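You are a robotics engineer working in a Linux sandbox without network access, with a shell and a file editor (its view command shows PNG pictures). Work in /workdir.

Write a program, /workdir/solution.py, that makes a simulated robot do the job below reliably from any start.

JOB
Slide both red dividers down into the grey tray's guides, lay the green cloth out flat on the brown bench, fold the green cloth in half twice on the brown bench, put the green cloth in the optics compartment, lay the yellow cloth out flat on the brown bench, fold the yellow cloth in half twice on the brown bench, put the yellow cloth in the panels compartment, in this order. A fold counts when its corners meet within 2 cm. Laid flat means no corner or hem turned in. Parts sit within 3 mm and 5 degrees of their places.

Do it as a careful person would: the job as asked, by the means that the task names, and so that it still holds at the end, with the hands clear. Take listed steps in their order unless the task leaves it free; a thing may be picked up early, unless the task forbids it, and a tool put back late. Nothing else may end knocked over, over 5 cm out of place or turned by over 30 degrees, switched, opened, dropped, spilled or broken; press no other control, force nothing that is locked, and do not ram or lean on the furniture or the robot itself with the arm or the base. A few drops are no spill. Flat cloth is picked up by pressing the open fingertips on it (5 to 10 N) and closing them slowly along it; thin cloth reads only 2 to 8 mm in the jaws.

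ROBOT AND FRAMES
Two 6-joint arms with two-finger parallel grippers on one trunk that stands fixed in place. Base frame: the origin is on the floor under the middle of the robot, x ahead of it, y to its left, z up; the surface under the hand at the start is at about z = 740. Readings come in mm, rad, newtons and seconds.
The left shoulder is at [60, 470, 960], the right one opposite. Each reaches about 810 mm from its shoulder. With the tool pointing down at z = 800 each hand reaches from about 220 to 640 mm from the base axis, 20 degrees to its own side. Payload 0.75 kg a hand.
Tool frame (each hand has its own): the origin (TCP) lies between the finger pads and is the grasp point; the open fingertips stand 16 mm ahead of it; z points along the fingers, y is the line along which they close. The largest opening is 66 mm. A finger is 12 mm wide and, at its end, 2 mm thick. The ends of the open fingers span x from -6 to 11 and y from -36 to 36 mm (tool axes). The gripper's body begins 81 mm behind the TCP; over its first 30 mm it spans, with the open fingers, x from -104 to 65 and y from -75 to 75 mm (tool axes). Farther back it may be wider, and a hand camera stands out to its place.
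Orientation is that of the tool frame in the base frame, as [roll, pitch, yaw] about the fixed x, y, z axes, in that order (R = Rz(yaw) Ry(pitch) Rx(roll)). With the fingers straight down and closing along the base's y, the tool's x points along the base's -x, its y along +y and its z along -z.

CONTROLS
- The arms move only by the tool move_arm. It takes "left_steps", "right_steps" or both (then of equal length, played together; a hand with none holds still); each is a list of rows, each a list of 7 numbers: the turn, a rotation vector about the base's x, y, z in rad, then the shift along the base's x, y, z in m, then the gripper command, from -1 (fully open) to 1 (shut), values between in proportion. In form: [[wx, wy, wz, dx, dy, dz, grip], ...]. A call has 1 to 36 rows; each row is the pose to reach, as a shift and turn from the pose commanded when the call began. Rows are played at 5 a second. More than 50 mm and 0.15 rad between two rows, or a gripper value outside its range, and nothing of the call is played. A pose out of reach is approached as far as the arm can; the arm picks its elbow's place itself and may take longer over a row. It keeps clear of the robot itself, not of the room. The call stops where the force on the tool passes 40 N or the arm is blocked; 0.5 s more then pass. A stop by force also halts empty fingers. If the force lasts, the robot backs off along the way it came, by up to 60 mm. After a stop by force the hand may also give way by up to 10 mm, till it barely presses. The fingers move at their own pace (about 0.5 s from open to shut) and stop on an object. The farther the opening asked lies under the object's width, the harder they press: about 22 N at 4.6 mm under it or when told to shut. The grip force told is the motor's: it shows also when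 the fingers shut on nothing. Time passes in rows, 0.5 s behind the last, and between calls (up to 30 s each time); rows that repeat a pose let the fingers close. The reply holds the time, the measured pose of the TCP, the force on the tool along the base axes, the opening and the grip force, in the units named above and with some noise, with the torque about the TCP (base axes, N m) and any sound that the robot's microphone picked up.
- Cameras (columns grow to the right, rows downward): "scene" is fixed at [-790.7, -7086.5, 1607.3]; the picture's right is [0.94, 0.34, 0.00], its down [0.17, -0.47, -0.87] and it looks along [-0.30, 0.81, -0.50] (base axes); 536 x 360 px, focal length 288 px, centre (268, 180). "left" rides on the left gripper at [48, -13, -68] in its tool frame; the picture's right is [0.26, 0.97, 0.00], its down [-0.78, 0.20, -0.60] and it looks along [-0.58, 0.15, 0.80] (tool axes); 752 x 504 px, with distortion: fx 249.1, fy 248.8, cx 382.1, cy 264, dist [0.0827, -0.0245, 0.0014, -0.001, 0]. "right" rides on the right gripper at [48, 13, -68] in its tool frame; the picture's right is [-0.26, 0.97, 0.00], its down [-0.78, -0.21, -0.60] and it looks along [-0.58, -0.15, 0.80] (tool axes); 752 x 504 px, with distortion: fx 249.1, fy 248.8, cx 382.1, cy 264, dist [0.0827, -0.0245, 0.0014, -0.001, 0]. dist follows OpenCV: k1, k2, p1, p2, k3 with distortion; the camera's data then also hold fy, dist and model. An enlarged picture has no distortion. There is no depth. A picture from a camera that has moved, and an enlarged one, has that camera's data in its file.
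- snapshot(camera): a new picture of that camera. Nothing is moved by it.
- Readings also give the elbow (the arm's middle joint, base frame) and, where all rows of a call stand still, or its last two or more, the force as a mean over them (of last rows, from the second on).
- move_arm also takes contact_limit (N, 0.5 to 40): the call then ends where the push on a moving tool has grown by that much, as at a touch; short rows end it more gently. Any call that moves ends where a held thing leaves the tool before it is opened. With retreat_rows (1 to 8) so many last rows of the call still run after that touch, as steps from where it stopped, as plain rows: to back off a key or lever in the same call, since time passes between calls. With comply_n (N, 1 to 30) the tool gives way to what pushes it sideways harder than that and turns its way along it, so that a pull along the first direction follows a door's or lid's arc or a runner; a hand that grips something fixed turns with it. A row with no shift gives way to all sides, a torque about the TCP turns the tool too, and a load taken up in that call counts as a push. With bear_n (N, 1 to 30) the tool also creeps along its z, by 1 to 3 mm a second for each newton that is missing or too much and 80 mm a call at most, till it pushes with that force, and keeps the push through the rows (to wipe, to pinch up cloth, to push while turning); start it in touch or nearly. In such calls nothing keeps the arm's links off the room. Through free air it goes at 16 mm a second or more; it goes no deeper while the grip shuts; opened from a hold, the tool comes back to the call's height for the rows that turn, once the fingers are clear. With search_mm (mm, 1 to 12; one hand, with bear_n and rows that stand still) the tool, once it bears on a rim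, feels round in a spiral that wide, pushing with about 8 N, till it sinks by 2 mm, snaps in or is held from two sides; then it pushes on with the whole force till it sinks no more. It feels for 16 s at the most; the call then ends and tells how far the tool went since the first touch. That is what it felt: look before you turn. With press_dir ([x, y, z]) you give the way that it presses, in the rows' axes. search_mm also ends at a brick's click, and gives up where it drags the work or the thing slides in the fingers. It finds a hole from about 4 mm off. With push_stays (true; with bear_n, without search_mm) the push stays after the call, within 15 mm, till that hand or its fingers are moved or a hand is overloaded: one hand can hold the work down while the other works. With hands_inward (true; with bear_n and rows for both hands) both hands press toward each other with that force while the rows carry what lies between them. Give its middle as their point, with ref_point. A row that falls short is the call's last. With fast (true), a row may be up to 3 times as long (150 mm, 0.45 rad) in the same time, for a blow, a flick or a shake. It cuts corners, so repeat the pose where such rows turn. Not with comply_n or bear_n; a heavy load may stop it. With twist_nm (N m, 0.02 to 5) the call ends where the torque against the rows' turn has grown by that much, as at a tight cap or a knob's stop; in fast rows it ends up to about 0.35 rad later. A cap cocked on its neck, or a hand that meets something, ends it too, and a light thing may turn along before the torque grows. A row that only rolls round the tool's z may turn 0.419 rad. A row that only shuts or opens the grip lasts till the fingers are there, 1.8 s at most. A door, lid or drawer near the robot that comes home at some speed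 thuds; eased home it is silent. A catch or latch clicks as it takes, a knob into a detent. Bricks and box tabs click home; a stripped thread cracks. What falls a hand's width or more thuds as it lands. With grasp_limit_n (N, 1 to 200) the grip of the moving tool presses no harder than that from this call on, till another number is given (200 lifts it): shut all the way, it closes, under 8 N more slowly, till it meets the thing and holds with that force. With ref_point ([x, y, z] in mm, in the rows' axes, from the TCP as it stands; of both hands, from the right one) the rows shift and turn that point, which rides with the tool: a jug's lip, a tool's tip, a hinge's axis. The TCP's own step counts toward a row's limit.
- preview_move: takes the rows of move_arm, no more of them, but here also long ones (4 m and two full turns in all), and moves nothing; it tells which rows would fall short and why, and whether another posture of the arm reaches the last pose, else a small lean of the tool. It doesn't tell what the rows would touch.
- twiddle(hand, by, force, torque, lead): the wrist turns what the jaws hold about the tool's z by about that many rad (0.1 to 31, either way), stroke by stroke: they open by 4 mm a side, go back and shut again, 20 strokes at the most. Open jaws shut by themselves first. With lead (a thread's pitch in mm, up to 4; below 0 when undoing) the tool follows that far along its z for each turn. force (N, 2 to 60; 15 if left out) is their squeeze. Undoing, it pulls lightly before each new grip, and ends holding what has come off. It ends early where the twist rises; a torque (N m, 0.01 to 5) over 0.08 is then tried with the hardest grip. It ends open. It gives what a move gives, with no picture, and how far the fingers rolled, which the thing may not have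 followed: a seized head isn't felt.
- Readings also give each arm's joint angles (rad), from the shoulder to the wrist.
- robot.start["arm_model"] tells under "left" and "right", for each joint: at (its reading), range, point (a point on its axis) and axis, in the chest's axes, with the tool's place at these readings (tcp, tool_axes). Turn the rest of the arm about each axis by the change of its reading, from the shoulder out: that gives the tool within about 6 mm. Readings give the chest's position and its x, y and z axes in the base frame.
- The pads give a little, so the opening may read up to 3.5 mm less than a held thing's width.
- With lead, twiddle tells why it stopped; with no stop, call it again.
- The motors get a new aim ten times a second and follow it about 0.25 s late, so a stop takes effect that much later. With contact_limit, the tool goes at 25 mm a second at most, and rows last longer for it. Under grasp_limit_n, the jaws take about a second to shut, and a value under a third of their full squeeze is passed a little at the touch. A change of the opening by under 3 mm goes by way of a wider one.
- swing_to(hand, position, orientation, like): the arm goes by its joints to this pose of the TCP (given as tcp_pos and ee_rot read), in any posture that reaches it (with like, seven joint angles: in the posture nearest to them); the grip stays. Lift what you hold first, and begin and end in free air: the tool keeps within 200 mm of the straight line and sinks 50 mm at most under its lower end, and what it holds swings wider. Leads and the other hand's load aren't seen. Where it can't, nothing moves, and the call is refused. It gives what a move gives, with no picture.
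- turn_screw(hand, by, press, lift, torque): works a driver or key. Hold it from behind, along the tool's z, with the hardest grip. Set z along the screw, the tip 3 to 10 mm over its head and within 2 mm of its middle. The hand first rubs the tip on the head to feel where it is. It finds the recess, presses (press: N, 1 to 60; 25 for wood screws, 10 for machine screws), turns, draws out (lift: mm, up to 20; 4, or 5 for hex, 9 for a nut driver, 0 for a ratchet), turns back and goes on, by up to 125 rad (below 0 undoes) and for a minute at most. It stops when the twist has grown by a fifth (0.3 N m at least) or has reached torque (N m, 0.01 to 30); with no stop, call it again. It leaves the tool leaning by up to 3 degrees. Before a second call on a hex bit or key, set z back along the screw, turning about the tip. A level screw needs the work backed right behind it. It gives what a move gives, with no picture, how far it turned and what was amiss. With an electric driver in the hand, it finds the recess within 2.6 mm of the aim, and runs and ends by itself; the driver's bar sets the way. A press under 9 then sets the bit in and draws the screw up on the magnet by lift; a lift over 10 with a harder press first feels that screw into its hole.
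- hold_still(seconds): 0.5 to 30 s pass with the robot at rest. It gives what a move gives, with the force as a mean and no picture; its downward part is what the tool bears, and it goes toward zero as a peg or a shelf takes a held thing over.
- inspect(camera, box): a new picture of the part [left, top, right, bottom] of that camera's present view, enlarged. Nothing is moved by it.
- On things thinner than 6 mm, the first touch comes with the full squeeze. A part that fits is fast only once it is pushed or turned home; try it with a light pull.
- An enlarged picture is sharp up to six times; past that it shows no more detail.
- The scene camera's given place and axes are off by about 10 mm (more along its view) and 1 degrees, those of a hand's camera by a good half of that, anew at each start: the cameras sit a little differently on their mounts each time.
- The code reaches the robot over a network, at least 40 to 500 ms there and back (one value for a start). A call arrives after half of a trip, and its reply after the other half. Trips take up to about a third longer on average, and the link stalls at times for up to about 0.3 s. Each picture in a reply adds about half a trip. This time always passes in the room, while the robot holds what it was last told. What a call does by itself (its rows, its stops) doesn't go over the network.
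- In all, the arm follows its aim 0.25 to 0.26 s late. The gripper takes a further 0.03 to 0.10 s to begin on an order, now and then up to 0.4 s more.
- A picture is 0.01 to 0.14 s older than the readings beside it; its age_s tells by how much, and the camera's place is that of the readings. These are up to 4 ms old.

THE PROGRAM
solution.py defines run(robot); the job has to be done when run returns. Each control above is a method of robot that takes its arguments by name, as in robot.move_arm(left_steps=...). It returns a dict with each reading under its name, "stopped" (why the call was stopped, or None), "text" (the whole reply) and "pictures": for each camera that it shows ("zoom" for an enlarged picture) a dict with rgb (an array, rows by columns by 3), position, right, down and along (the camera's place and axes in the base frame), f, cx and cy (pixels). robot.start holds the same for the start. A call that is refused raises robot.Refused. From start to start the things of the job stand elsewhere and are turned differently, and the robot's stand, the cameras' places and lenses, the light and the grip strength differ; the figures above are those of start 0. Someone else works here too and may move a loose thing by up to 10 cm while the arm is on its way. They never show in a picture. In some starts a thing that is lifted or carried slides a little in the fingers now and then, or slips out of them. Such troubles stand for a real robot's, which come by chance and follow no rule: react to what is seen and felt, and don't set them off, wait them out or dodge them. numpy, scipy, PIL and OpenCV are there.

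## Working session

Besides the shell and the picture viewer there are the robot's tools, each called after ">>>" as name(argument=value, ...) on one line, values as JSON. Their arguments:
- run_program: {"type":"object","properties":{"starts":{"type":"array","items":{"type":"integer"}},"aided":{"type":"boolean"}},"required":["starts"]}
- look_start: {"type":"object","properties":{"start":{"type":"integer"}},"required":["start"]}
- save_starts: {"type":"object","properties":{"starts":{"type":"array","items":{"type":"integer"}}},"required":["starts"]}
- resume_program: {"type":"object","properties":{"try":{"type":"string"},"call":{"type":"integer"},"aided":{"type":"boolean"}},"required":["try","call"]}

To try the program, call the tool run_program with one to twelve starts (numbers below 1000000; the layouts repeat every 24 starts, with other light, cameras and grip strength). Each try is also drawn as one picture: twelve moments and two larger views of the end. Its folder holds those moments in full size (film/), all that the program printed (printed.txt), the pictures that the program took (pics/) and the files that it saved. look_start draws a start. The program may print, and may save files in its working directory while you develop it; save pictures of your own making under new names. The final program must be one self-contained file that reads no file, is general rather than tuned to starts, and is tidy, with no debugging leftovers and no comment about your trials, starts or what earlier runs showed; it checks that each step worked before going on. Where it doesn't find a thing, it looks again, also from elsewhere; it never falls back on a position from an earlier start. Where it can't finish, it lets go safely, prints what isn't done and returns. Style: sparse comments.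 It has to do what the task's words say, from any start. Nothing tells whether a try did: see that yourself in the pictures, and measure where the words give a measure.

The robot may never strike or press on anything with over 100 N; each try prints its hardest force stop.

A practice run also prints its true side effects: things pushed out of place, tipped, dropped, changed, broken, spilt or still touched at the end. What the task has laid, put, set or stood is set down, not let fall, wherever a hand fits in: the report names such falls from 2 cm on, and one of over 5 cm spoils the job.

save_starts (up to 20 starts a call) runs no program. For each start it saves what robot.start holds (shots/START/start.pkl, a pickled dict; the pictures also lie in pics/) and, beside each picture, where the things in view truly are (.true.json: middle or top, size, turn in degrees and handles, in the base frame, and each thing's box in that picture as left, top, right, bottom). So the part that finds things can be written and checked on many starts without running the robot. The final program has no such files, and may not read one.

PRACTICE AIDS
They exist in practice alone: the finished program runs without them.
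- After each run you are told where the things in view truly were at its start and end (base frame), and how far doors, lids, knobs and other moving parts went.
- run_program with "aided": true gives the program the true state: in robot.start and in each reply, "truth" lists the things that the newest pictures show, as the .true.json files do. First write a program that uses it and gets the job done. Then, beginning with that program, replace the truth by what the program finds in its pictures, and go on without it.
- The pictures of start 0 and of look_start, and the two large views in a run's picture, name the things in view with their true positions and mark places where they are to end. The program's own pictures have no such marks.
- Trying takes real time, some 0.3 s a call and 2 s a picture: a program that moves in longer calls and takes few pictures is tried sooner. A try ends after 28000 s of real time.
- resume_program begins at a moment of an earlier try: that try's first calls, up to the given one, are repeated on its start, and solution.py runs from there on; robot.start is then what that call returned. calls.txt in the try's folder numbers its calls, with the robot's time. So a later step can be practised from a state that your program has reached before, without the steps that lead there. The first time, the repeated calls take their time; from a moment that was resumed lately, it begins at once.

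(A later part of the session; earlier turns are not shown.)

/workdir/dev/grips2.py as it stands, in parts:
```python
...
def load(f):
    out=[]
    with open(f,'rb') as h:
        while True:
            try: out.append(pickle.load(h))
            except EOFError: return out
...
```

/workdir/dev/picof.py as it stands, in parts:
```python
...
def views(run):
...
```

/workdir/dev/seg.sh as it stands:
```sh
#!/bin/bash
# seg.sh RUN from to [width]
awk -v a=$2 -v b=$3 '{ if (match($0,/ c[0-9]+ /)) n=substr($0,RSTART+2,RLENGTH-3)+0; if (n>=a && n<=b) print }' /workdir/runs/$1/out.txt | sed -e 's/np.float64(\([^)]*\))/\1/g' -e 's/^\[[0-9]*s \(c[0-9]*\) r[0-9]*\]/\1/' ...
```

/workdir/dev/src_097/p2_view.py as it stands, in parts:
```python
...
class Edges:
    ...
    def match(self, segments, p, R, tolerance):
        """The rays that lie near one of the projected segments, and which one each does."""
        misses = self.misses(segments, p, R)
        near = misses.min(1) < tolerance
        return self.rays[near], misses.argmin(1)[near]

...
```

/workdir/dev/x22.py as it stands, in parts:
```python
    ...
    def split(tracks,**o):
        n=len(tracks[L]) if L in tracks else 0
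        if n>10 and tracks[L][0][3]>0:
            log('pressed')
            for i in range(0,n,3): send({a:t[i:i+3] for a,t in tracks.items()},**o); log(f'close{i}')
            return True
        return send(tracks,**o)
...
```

View /tmp/a.png

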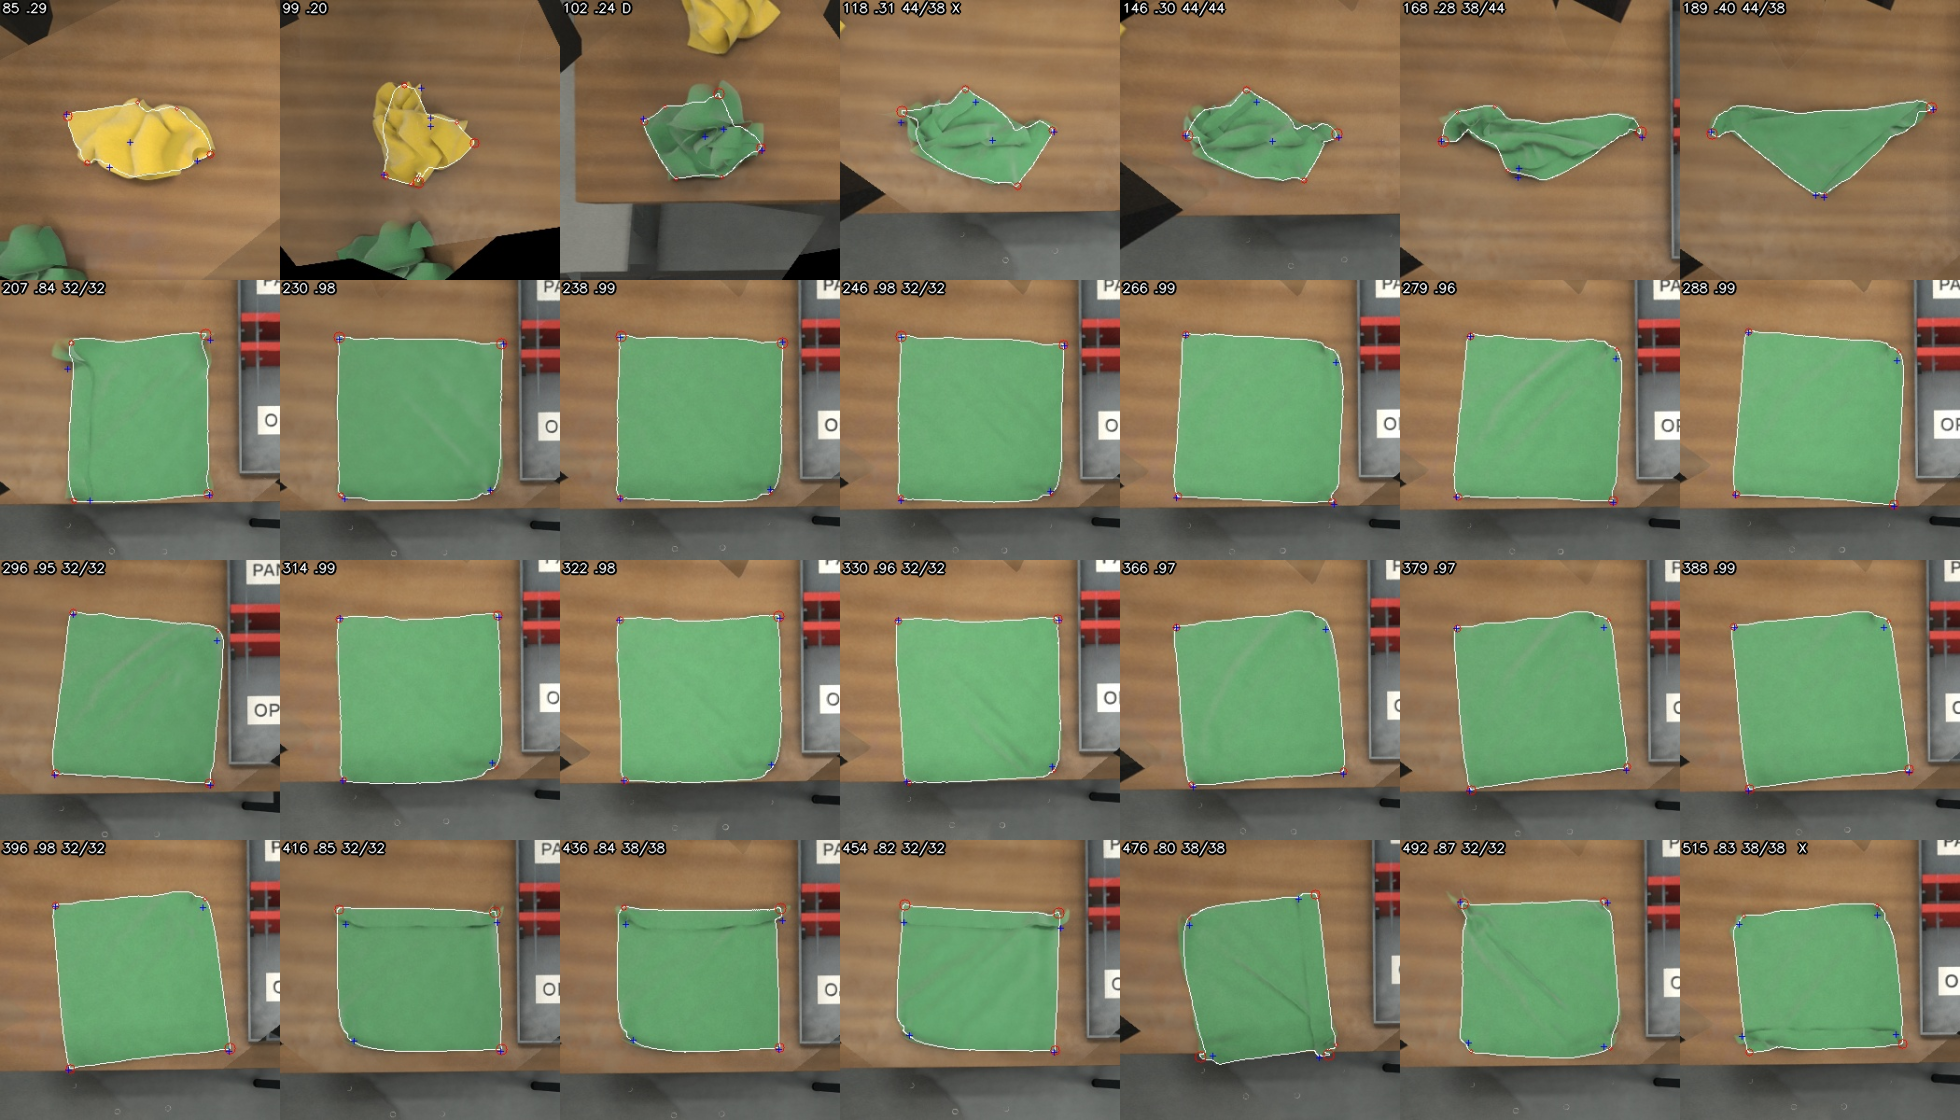

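```bash
cd /workdir && dev/seg.sh 098_start40 140 400 200 | tr -s ' ' | grep -E "truth|took \[|closed" | cut -c1-130 | head -50; cat dev/picof.py | head -20
```

```text
c146 truth [[415,-20,12],[472,111,13],[418,225,3],[409,86,1]] 0.31 40.0
c151 closed [([-1.7,-1.4,4.0],2.8),([5.7,1.7,4.3],2.4)]
c152 took [('l',2.8,-73,0.3),('r',2.4,56,0.3)]
c168 truth [[532,-116,1],[482,82,6],[526,207,1],[468,84,28]] 0.29 39.0
c174 closed [([0.5,1.0,3.7],2.8),([0.7,2.0,3.0],2.0)]
c175 took [('l',2.4,-46,0.3),('r',2.0,46,0.3)]
c189 truth [[568,-100,2],[429,89,6],[531,258,2],[426,76,11]] 0.39 23.0
c195 closed [([0.2,-0.2,3.9],1.6),([-3.3,5.5,4.4],1.6)]
c196 took [('l',1.6,7,0.3),('r',1.6,45,0.45)]
c207 truth [[553,-114,14],[507,115,35],[295,79,10],[304,-113,9]] 0.82 35.0
c215 closed [([-1.7,-0.2,5.3],1.6),([7.6,-6.4,3.8],2.0)]
c216 took [('l',1.6,-29,0.6),('r',2.0,-157,0.3)]
c230 truth [[322,-113,4],[557,-134,1],[565,130,7],[309,120,1]] 0.96 15.0
c238 truth [[321,-114,6],[557,-134,1],[565,128,7],[305,128,1]] 0.97 16.0
c246 truth [[319,-114,5],[553,-136,1],[566,127,7],[304,127,1]] 0.97 15.0
c254 closed [([1.3,2.7,5.1],1.6),([2.9,2.1,4.7],1.6)]
c255 took [('l',1.2,-80,0.6),('r',1.6,89,0.45)]
c266 truth [[523,-125,9],[295,-122,8],[305,131,2],[566,116,8]] 0.97 15.0
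c279 truth [[531,-128,8],[300,-124,8],[309,128,2],[568,105,8]] 0.94 14.0
c288 truth [[526,-131,6],[292,-127,8],[310,128,2],[571,107,8]] 0.96 14.0
c296 truth [[536,-142,7],[304,-131,9],[321,119,3],[579,89,8]] 0.94 13.0
c304 closed [([-7.3,-1.7,1.5],3.6),([-5.2,2.6,3.0],1.6)]
c305 took [('l',1.6,-93,0.03),('r',1.6,87,0.3)]
c314 truth [[319,-114,4],[554,-125,6],[552,131,4],[291,126,1]] 0.98 14.0
c322 truth [[319,-112,5],[554,-126,6],[552,132,4],[293,125,1]] 0.96 15.0
c330 truth [[313,-119,6],[549,-129,5],[549,129,4],[289,116,0]] 0.94 15.0
c338 closed [([4.4,0.6,4.6],0.0),([2.1,-1.9,4.5],1.6)]
c339 took [('l',0.0,-87,0.45),('r',1.6,89,0.45)]
c345 closed [([3.9,2.5,4.3],2.0)]
c347 took [('l',0.0,-87,0.45)]
c354 closed [([7.7,0.5,4.4],2.0)]
c355 took [('l',2.0,-87,0.45)]
c366 truth [[546,-91,8],[314,-120,15],[293,121,1],[549,148,8]] 0.95 15.0
c379 truth [[553,-91,4],[324,-126,12],[290,125,1],[551,146,8]] 0.95 14.0
c388 truth [[553,-92,4],[321,-132,5],[291,126,1],[553,149,8]] 0.97 14.0
c396 truth [[552,-89,4],[321,-132,5],[291,126,1],[553,148,8]] 0.96 14.0
import sys,glob,pickle,os
def views(run):
    f=open(f'/workdir/runs/{run}/rec.pkl','rb'); out=[]
    while True:
        try: r=pickle.load(f)
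        except EOFError: break
        if r[0]=='view': out.append(r)
    fs=sorted([p for p in glob.glob(f'/workdir/runs/{run}/pics/*.png') if not os.path.basename(p).startswith('000')],key=lambda p:int(os.path.basename(p).split('_')[0]))
    fs=fs[len(fs)-len(out):]
    return {r[1]:(p,r) for r,p in zip(out,fs)}
if __name__=='__main__':
    for a in sys.argv[1:]:
        run,*ns=a.split(':'); v=views(run)
        for n in ns:
            lo,hi=(n.split('-')+[n])[:2]
            for k in v:
                if int(lo)<=k<=int(hi): print(v[k][0])
```

```bash
cd /workdir && cat > dev/crop.py <<'E'
# crop.py RUN radius_mm n:x,y ...  crops of view n and n-1 round a bench point
import sys,pickle,glob,cv2,numpy as np
run=sys.argv[1]; rad=float(sys.argv[2]); views={}; k=0
f=open(f'/workdir/runs/{run}/rec.pkl','rb')
while True:
    try: r=pickle.load(f)
    except EOFError: break
    if r[0]=='view': views[r[1]]=(k,r); k+=1
pics=sorted(glob.glob(f'/workdir/runs/{run}/pics/*.png'))
import re
byn={int(re.match(r'(\d+)',p.split('/')[-1]).group(1)):p for p in pics}
tiles=[]
for a in sys.argv[3:]:
    n,xy=a.split(':'); n=int(n); xy=np.array(eval(xy),float)
    for m in (n-1,n):
        if m not in views: continue
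        k,r=views[m]; d=r[4]; im=cv2.imread(pics[len(pics)-len(views)+k])
        P=(np.r_[xy,745]-d['p'])@d['R']; px=d['K']@(P/P[2]); s=rad*d['K'][0,0]/P[2]
        M=np.array([[s/150,0,px[0]-s],[0,s/150,px[1]-s]])
        t=cv2.warpAffine(im,M,(300,300),flags=cv2.INTER_CUBIC|cv2.WARP_INVERSE_MAP); cv2.putText(t,f'{m}{r[3][0]}',(2,12),0,0.45,(255,255,255),1); tiles.append(t)
while len(tiles)%6: tiles.append(np.zeros((300,300,3),np.uint8))
cv2.imwrite('/tmp/a.png',np.vstack([np.hstack(tiles[i:i+6]) for i in range(0,len(tiles),6)]))
E
ls runs/098_start40/pics | head -5; ls runs/098_start40/pics | wc -l; python dev/crop.py 098_start40 50 168:400,90 189:385,50 207:318,-103 230:320,-105 246:320,-105 266:555,-130 288:560,-130 314:320,-110 366:560,-100
```

```text
000_left.json
000_left.png
000_right.json
000_right.png
000_scene.json
278
```

View /tmp/a.png

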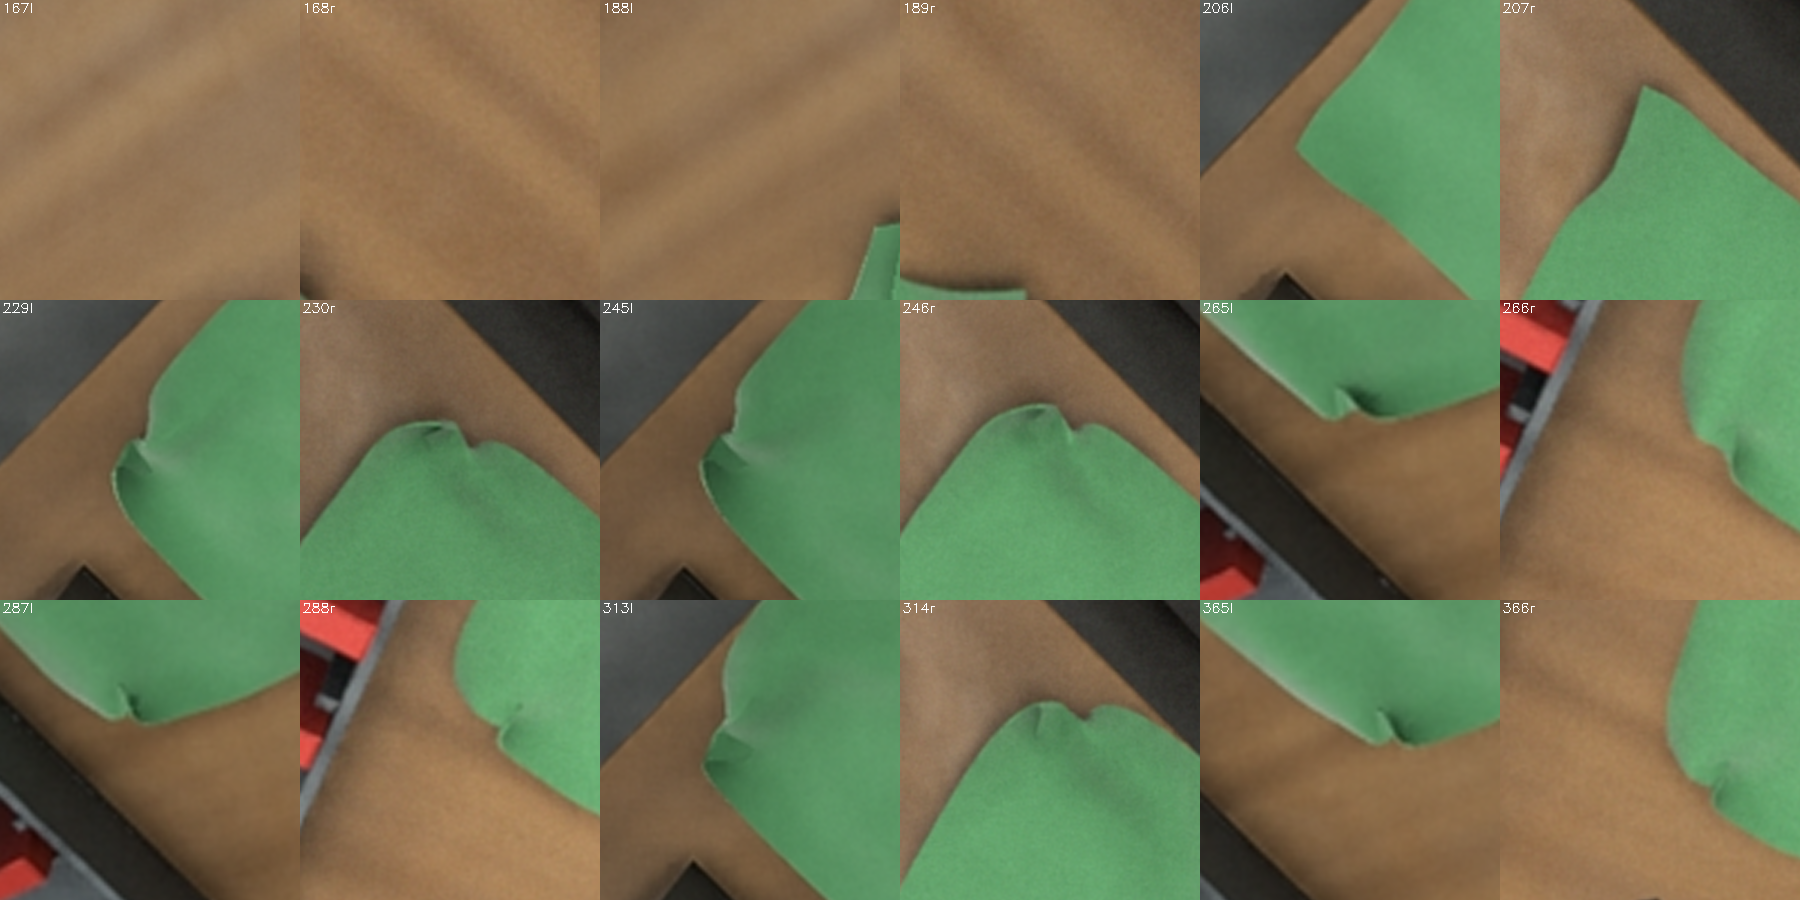

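```bash
cd /workdir && python dev/sheets.py 9 215 098_start30 098_start46
```

```text
(no output)
```

View /tmp/a.png

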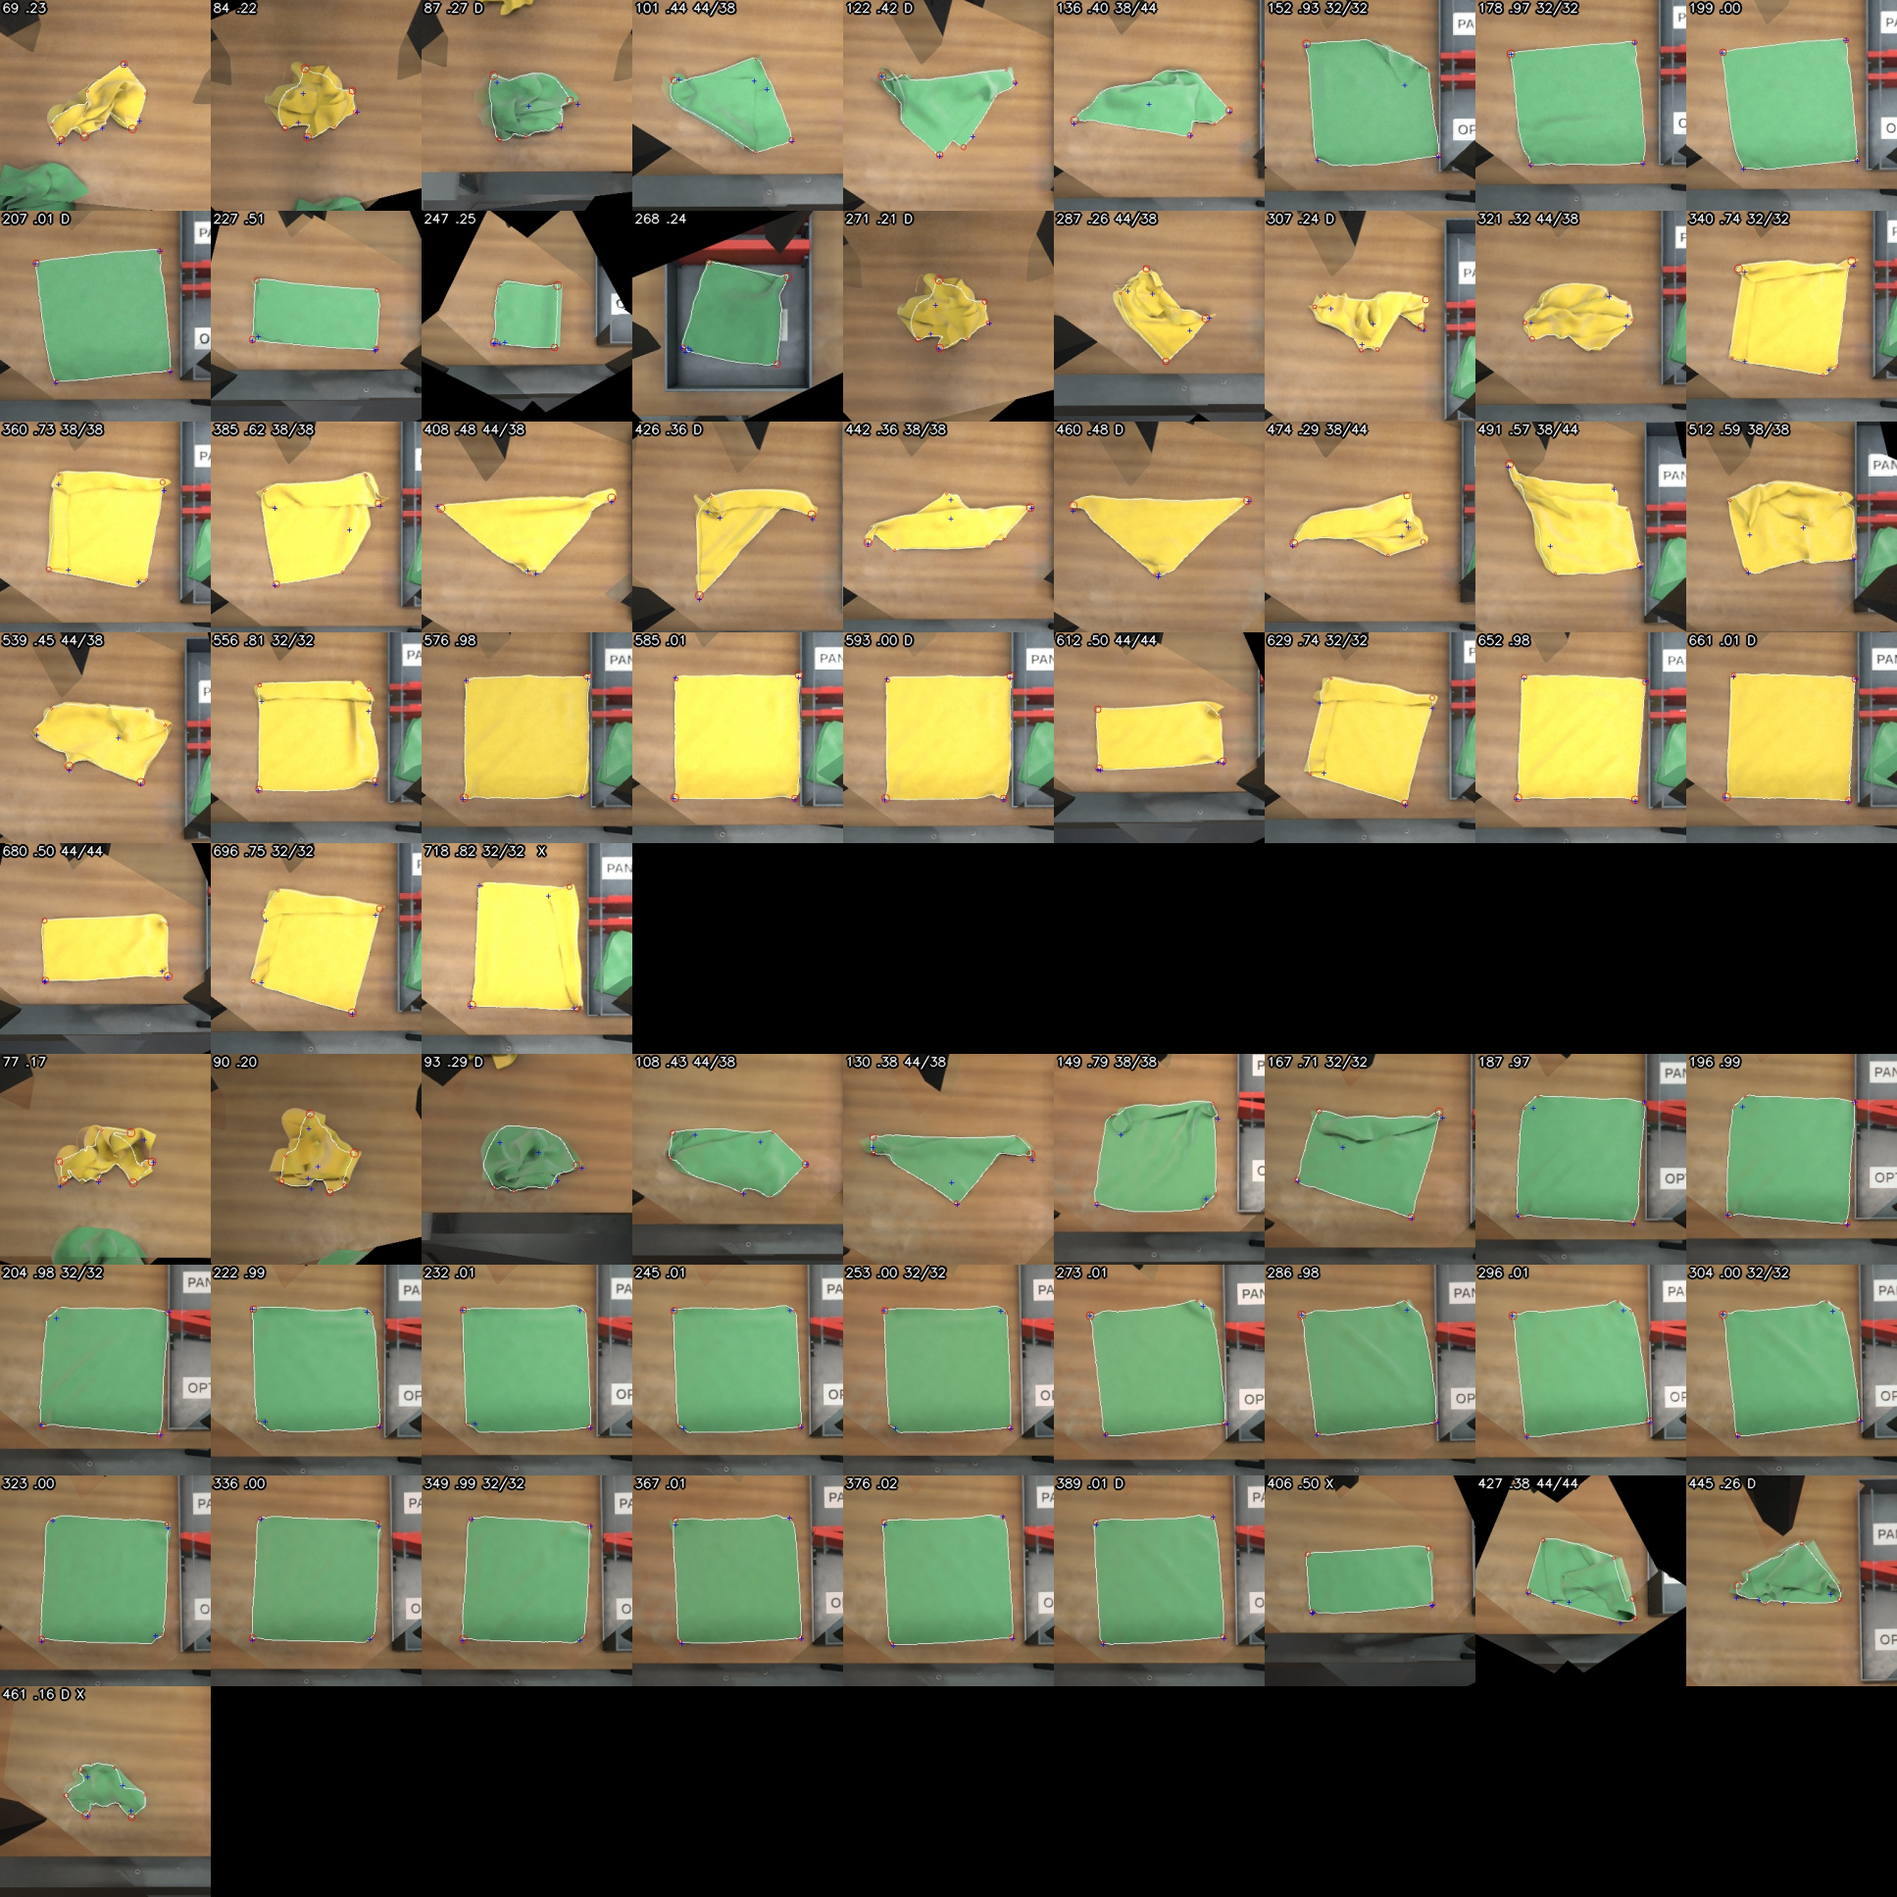

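```bash
cd /workdir && for a in "098_start37 262 281" "098_start30 207 227" "098_start30 593 612" "098_start30 661 680" "098_start46 389 406" "098_start37 513 535"; do echo "== $a"; dev/seg.sh $a 175 | tr -s ' ' | grep -vE "pair_way|folded|RES flat|TEXT"; done
```

```text
== 098_start37 262 281
c262 look green area 0.998 sure 1.00 sides [261. 260. 258. 263.] gaps [6. 6.3 2.7 0.2] [[537,138],[276,131],[277,-129],[535,-125]]
c262 truth [[535,137,1],[533,-129,2],[275,-129,9],[273,125,1]] 0.98 11.0
c262 skew 1.65
c264 motion [-0.01 1.67] -0.08 0.41 70
c265 motion [-0.99 -0.97] -0.61 0.49 53
c270 closed [([2.6,-3.6,2.6],2.3),([-1.4,2.9,3.3],2.3)]
c271 took [('l',2.3,-90,0.3),('r',2.3,89,0.3)]
c272 took l[405,122,17]w2.3 r[405,-112,20]w2.3 [[517,136,1],[512,-128,2],[301,-131,8],[296,124,1]] 0.83 30.0
c274 hanging l[404,122,134]w2.3 r[406,-113,135]w2.3 [[415,133,15],[424,-127,39],[394,-132,23],[399,125,15]] 0.15 145.0
c276 laid l[393,221,13]w2.3 r[391,-15,14]w2.3 [[281,232,5],[304,-27,1],[280,-31,5],[279,227,4]] 0.48 24.0
c281 look green area 0.514 sure 1.00 sides [131. 262. 136. 261.] gaps [4.8 3.7 6.6 0.9] [[409,237],[278,228],[277,-33],[413,-23]]
c281 truth [[282,231,5],[306,-29,1],[282,-33,6],[279,227,4]] 0.51 21.0
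c281 RES F1 L[3,4,1] R[-24,-4,5]
== 098_start30 207 227
c207 look green area 1.012 sure 1.00 sides [262. 258. 263. 268.] gaps [4.4 8.8 4.2 5. ] [[527,197],[267,162],[293,-96],[555,-69]]
c207 truth [[291,-92,13],[549,-69,2],[522,196,1],[267,153,8]] 0.99 13.0
c207 skew 1.0
c209 motion [ 0.01 -0.36] 0.58 0.56 57
c210 motion [ 0.2 -1.35] 1.03 0.59 57
c215 STOP stopped in row 4 (left hand): the held thing left the tool; the commanded pose is now the measured one
c216 closed [([-0.3,-1.7,2.4],1.8),([-1.5,0.1,3.0],1.5)]
c217 took [('l',1.8,-84,0.3),('r',1.5,95,0.3)]
c218 took l[393,164,18]w1.8 r[422,-71,16]w1.5 [[314,-98,7],[532,-70,2],[501,194,1],[286,156,8]] 0.85 28.0
c220 hanging l[403,165,134]w1.8 r[409,-71,135]w1.5 [[406,-85,20],[424,-83,20],[406,182,16],[385,164,21]] 0.1 142.0
c222 laid l[393,220,14]w1.8 r[389,-13,13]w1.5 [[272,-13,8],[275,-16,1],[293,251,2],[303,236,16]] 0.47 27.0
c227 look green area 0.511 sure 1.00 sides [132. 266. 128. 266.] gaps [2.5 3.2 4.4 5.5] [[423,243],[292,250],[272,-15],[400,-22]]
c227 truth [[271,-11,8],[274,-13,1],[293,251,2],[302,239,13]] 0.51 17.0
c227 RES F1 L[9,-12,11] R[-3,2,7]
== 098_start30 593 612
c593 look yellow area 1.007 sure 1.00 sides [263. 260. 258. 267.] gaps [7. 2.1 9.1 1.2] [[550,156],[287,153],[292,-107],[550,-111]]
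c593 truth [[547,-108,12],[287,-94,1],[288,159,4],[546,154,1]] 0.98 12.0
c593 skew -0.97
c595 motion [0.64 0.46] -1.19 0.6 61
c596 motion [0. 0.] 0.0 inf 0
c601 closed [([-0.2,-0.1,2.5],3.3),([-3.3,2.6,1.6],1.8)]
c602 took [('l',1.8,-89,0.3),('r',1.8,90,0.0)]
c603 took l[417,143,17]w1.8 r[419,-93,21]w1.8 [[525,-112,13],[306,-99,1],[306,157,2],[529,150,1]] 0.84 32.0
c605 hanging l[417,144,135]w1.8 r[421,-91,137]w1.8 [[446,-107,29],[432,-91,26],[419,153,16],[428,148,20]] 0.13 147.0
c607 laid l[392,217,14]w1.8 r[389,-11,16]w1.8 [[294,-42,1],[298,-31,4],[280,225,8],[278,220,8]] 0.46 23.0
c612 look yellow area 0.500 sure 1.00 sides [129. 266. 131. 260.] gaps [ 1.6 5.2 5.5 17.8] [[405,229],[276,222],[293,-43],[423,-31]]
c612 truth [[293,-42,1],[296,-31,4],[279,226,7],[277,220,7]] 0.5 28.0
c612 RES undone 1 max 268 pairs [ 6. 12.] open 0.5 top 28.0 L[-2,-6,0] R[3,11,3]
c612 pair 0.47 [([308.0,195.0],44,0.38),([322.0,-11.0],44,0.39)]
== 098_start30 661 680
c661 look yellow area 1.015 sure 1.00 sides [264. 261. 262. 263.] gaps [3.8 0.3 0.9 3.5] [[556,156],[293,166],[287,-95],[549,-107]]
c661 truth [[292,170,2],[282,-92,9],[545,-108,1],[549,153,12]] 0.98 12.0
c661 skew -1.14
c663 motion [-0.19 0.49] 0.35 0.58 61
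c664 motion [0. 0.] 0.0 inf 0
c669 closed [([1.2,-2.4,2.4],1.5),([0.0,-0.6,2.7],1.8)]
c670 took [('l',1.5,-91,0.3),('r',1.8,88,0.3)]
c671 took l[423,148,18]w1.5 r[414,-89,14]w1.8 [[315,171,1],[303,-91,10],[523,-108,1],[532,150,11]] 0.83 27.0
c673 hanging l[416,149,135]w1.5 r[418,-86,137]w1.8 [[404,167,19],[369,-78,33],[424,-104,22],[429,155,19]] 0.12 148.0
c675 laid l[392,218,15]w1.5 r[392,-13,16]w1.8 [[280,228,6],[302,-22,17],[289,-34,5],[281,227,1]] 0.47 24.0
c680 look yellow area 0.508 sure 1.00 sides [132. 262. 129. 269.] gaps [ 5.3 3.5 1.1 14.6] [[411,235],[279,228],[293,-34],[421,-34]]
c680 truth [[279,229,6],[301,-22,16],[288,-34,4],[280,227,1]] 0.51 18.0
c680 RES undone 1 max 263 pairs [ 5. 21.] open 0.51 top 18.0 L[-1,2,5] R[13,12,12]
c680 pair 0.69 [([310.0,201.0],44,0.44),([317.0,-6.0],44,0.5)]
== 098_start46 389 406
c389 look green area 1.019 sure 1.00 sides [266. 267. 260. 261.] gaps [4.5 7. 6.1 7.8] [[543,184],[277,169],[293,-97],[552,-77]]
c389 truth [[293,-94,1],[280,164,1],[536,179,12],[552,-70,1]] 0.99 12.0
c389 skew 1.31
c391 motion [-0.38 2.14] -0.12 0.42 60
c392 motion [ 0.01 -1.94] 0.14 0.46 57
c395 closed [([-0.6,0.0,3.5],2.4),([1.7,0.6,3.4],1.9)]
c396 took [('l',2.4,-87,0.3),('r',1.6,92,0.3)]
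c397 took l[410,166,18]w2.4 r[424,-75,15]w1.6 [[314,-94,1],[297,165,1],[517,182,9],[534,-73,1]] 0.87 32.0
c399 hanging l[418,163,137]w2.4 r[416,-77,133]w1.6 [[429,-87,19],[425,171,21],[435,174,23],[428,-76,24]] 0.12 150.0
c401 laid l[390,222,14]w2.4 r[389,-12,17]w1.9 [[300,-36,4],[282,220,8],[280,222,1],[298,-31,4]] 0.47 25.0
c406 look green area 0.503 sure 1.00 sides [131. 263. 129. 262.] gaps [3.1 6.9 5.1 5.1] [[407,235],[276,225],[297,-37],[426,-26]]
c406 truth [[299,-36,4],[282,220,8],[281,222,1],[298,-32,4]] 0.51 14.0
c406 RES F1 L[1,-2,7] R[1,-4,0]
== 098_start37 513 535
c513 look green area 1.009 sure 1.00 sides [260. 266. 261. 260.] gaps [8.1 4.5 7.3 2.4] [[548,131],[288,151],[273,-114],[534,-129]]
c513 truth [[533,-131,8],[547,120,3],[289,150,1],[278,-111,12]] 0.99 12.0
c513 skew -0.69
c515 motion [-0.24 1.39] -0.49 0.43 58
c516 motion [ 0.25 -1.28] 0.1 0.4 60
c520 closed [([0.1,-2.8,2.7],1.9),([-1.7,0.8,3.4],8.7)]
c521 took [('l',1.9,-93,0.3),('r',1.9,86,0.3)]
c522 took l[417,128,17]w1.9 r[403,-110,18]w1.9 [[506,-134,6],[529,121,3],[307,149,1],[294,-112,12]] 0.85 30.0
c524 hanging l[409,130,136]w1.9 r[410,-110,135]w1.9 [[418,-132,42],[406,125,22],[406,140,19],[387,-118,29]] 0.15 150.0
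c525 STOP stopped in row 16 (right hand): the held thing left the tool; the commanded pose is now the measured one
c527 laid l[395,219,16]w1.9 r[395,-13,22]w0.0 [[222,218,-94],[288,259,1],[300,266,1],[202,211,-86]] 0.34 30.0
c535 look green area 0.260 sure 0.64 sides [133. 148. 144. 121.] gaps [ 4.7 18.8 4. 11.1] [[312,266],[180,281],[222,139],[365,156]]
c535 truth [[242,270,-137],[282,265,9],[295,271,1],[213,260,-135]] 0.23 30.0
c535 RES undone 1 max 160 pairs [16. 31.] open 0.23 top 30.0 L[53,1,138] R[69,5,144]
```

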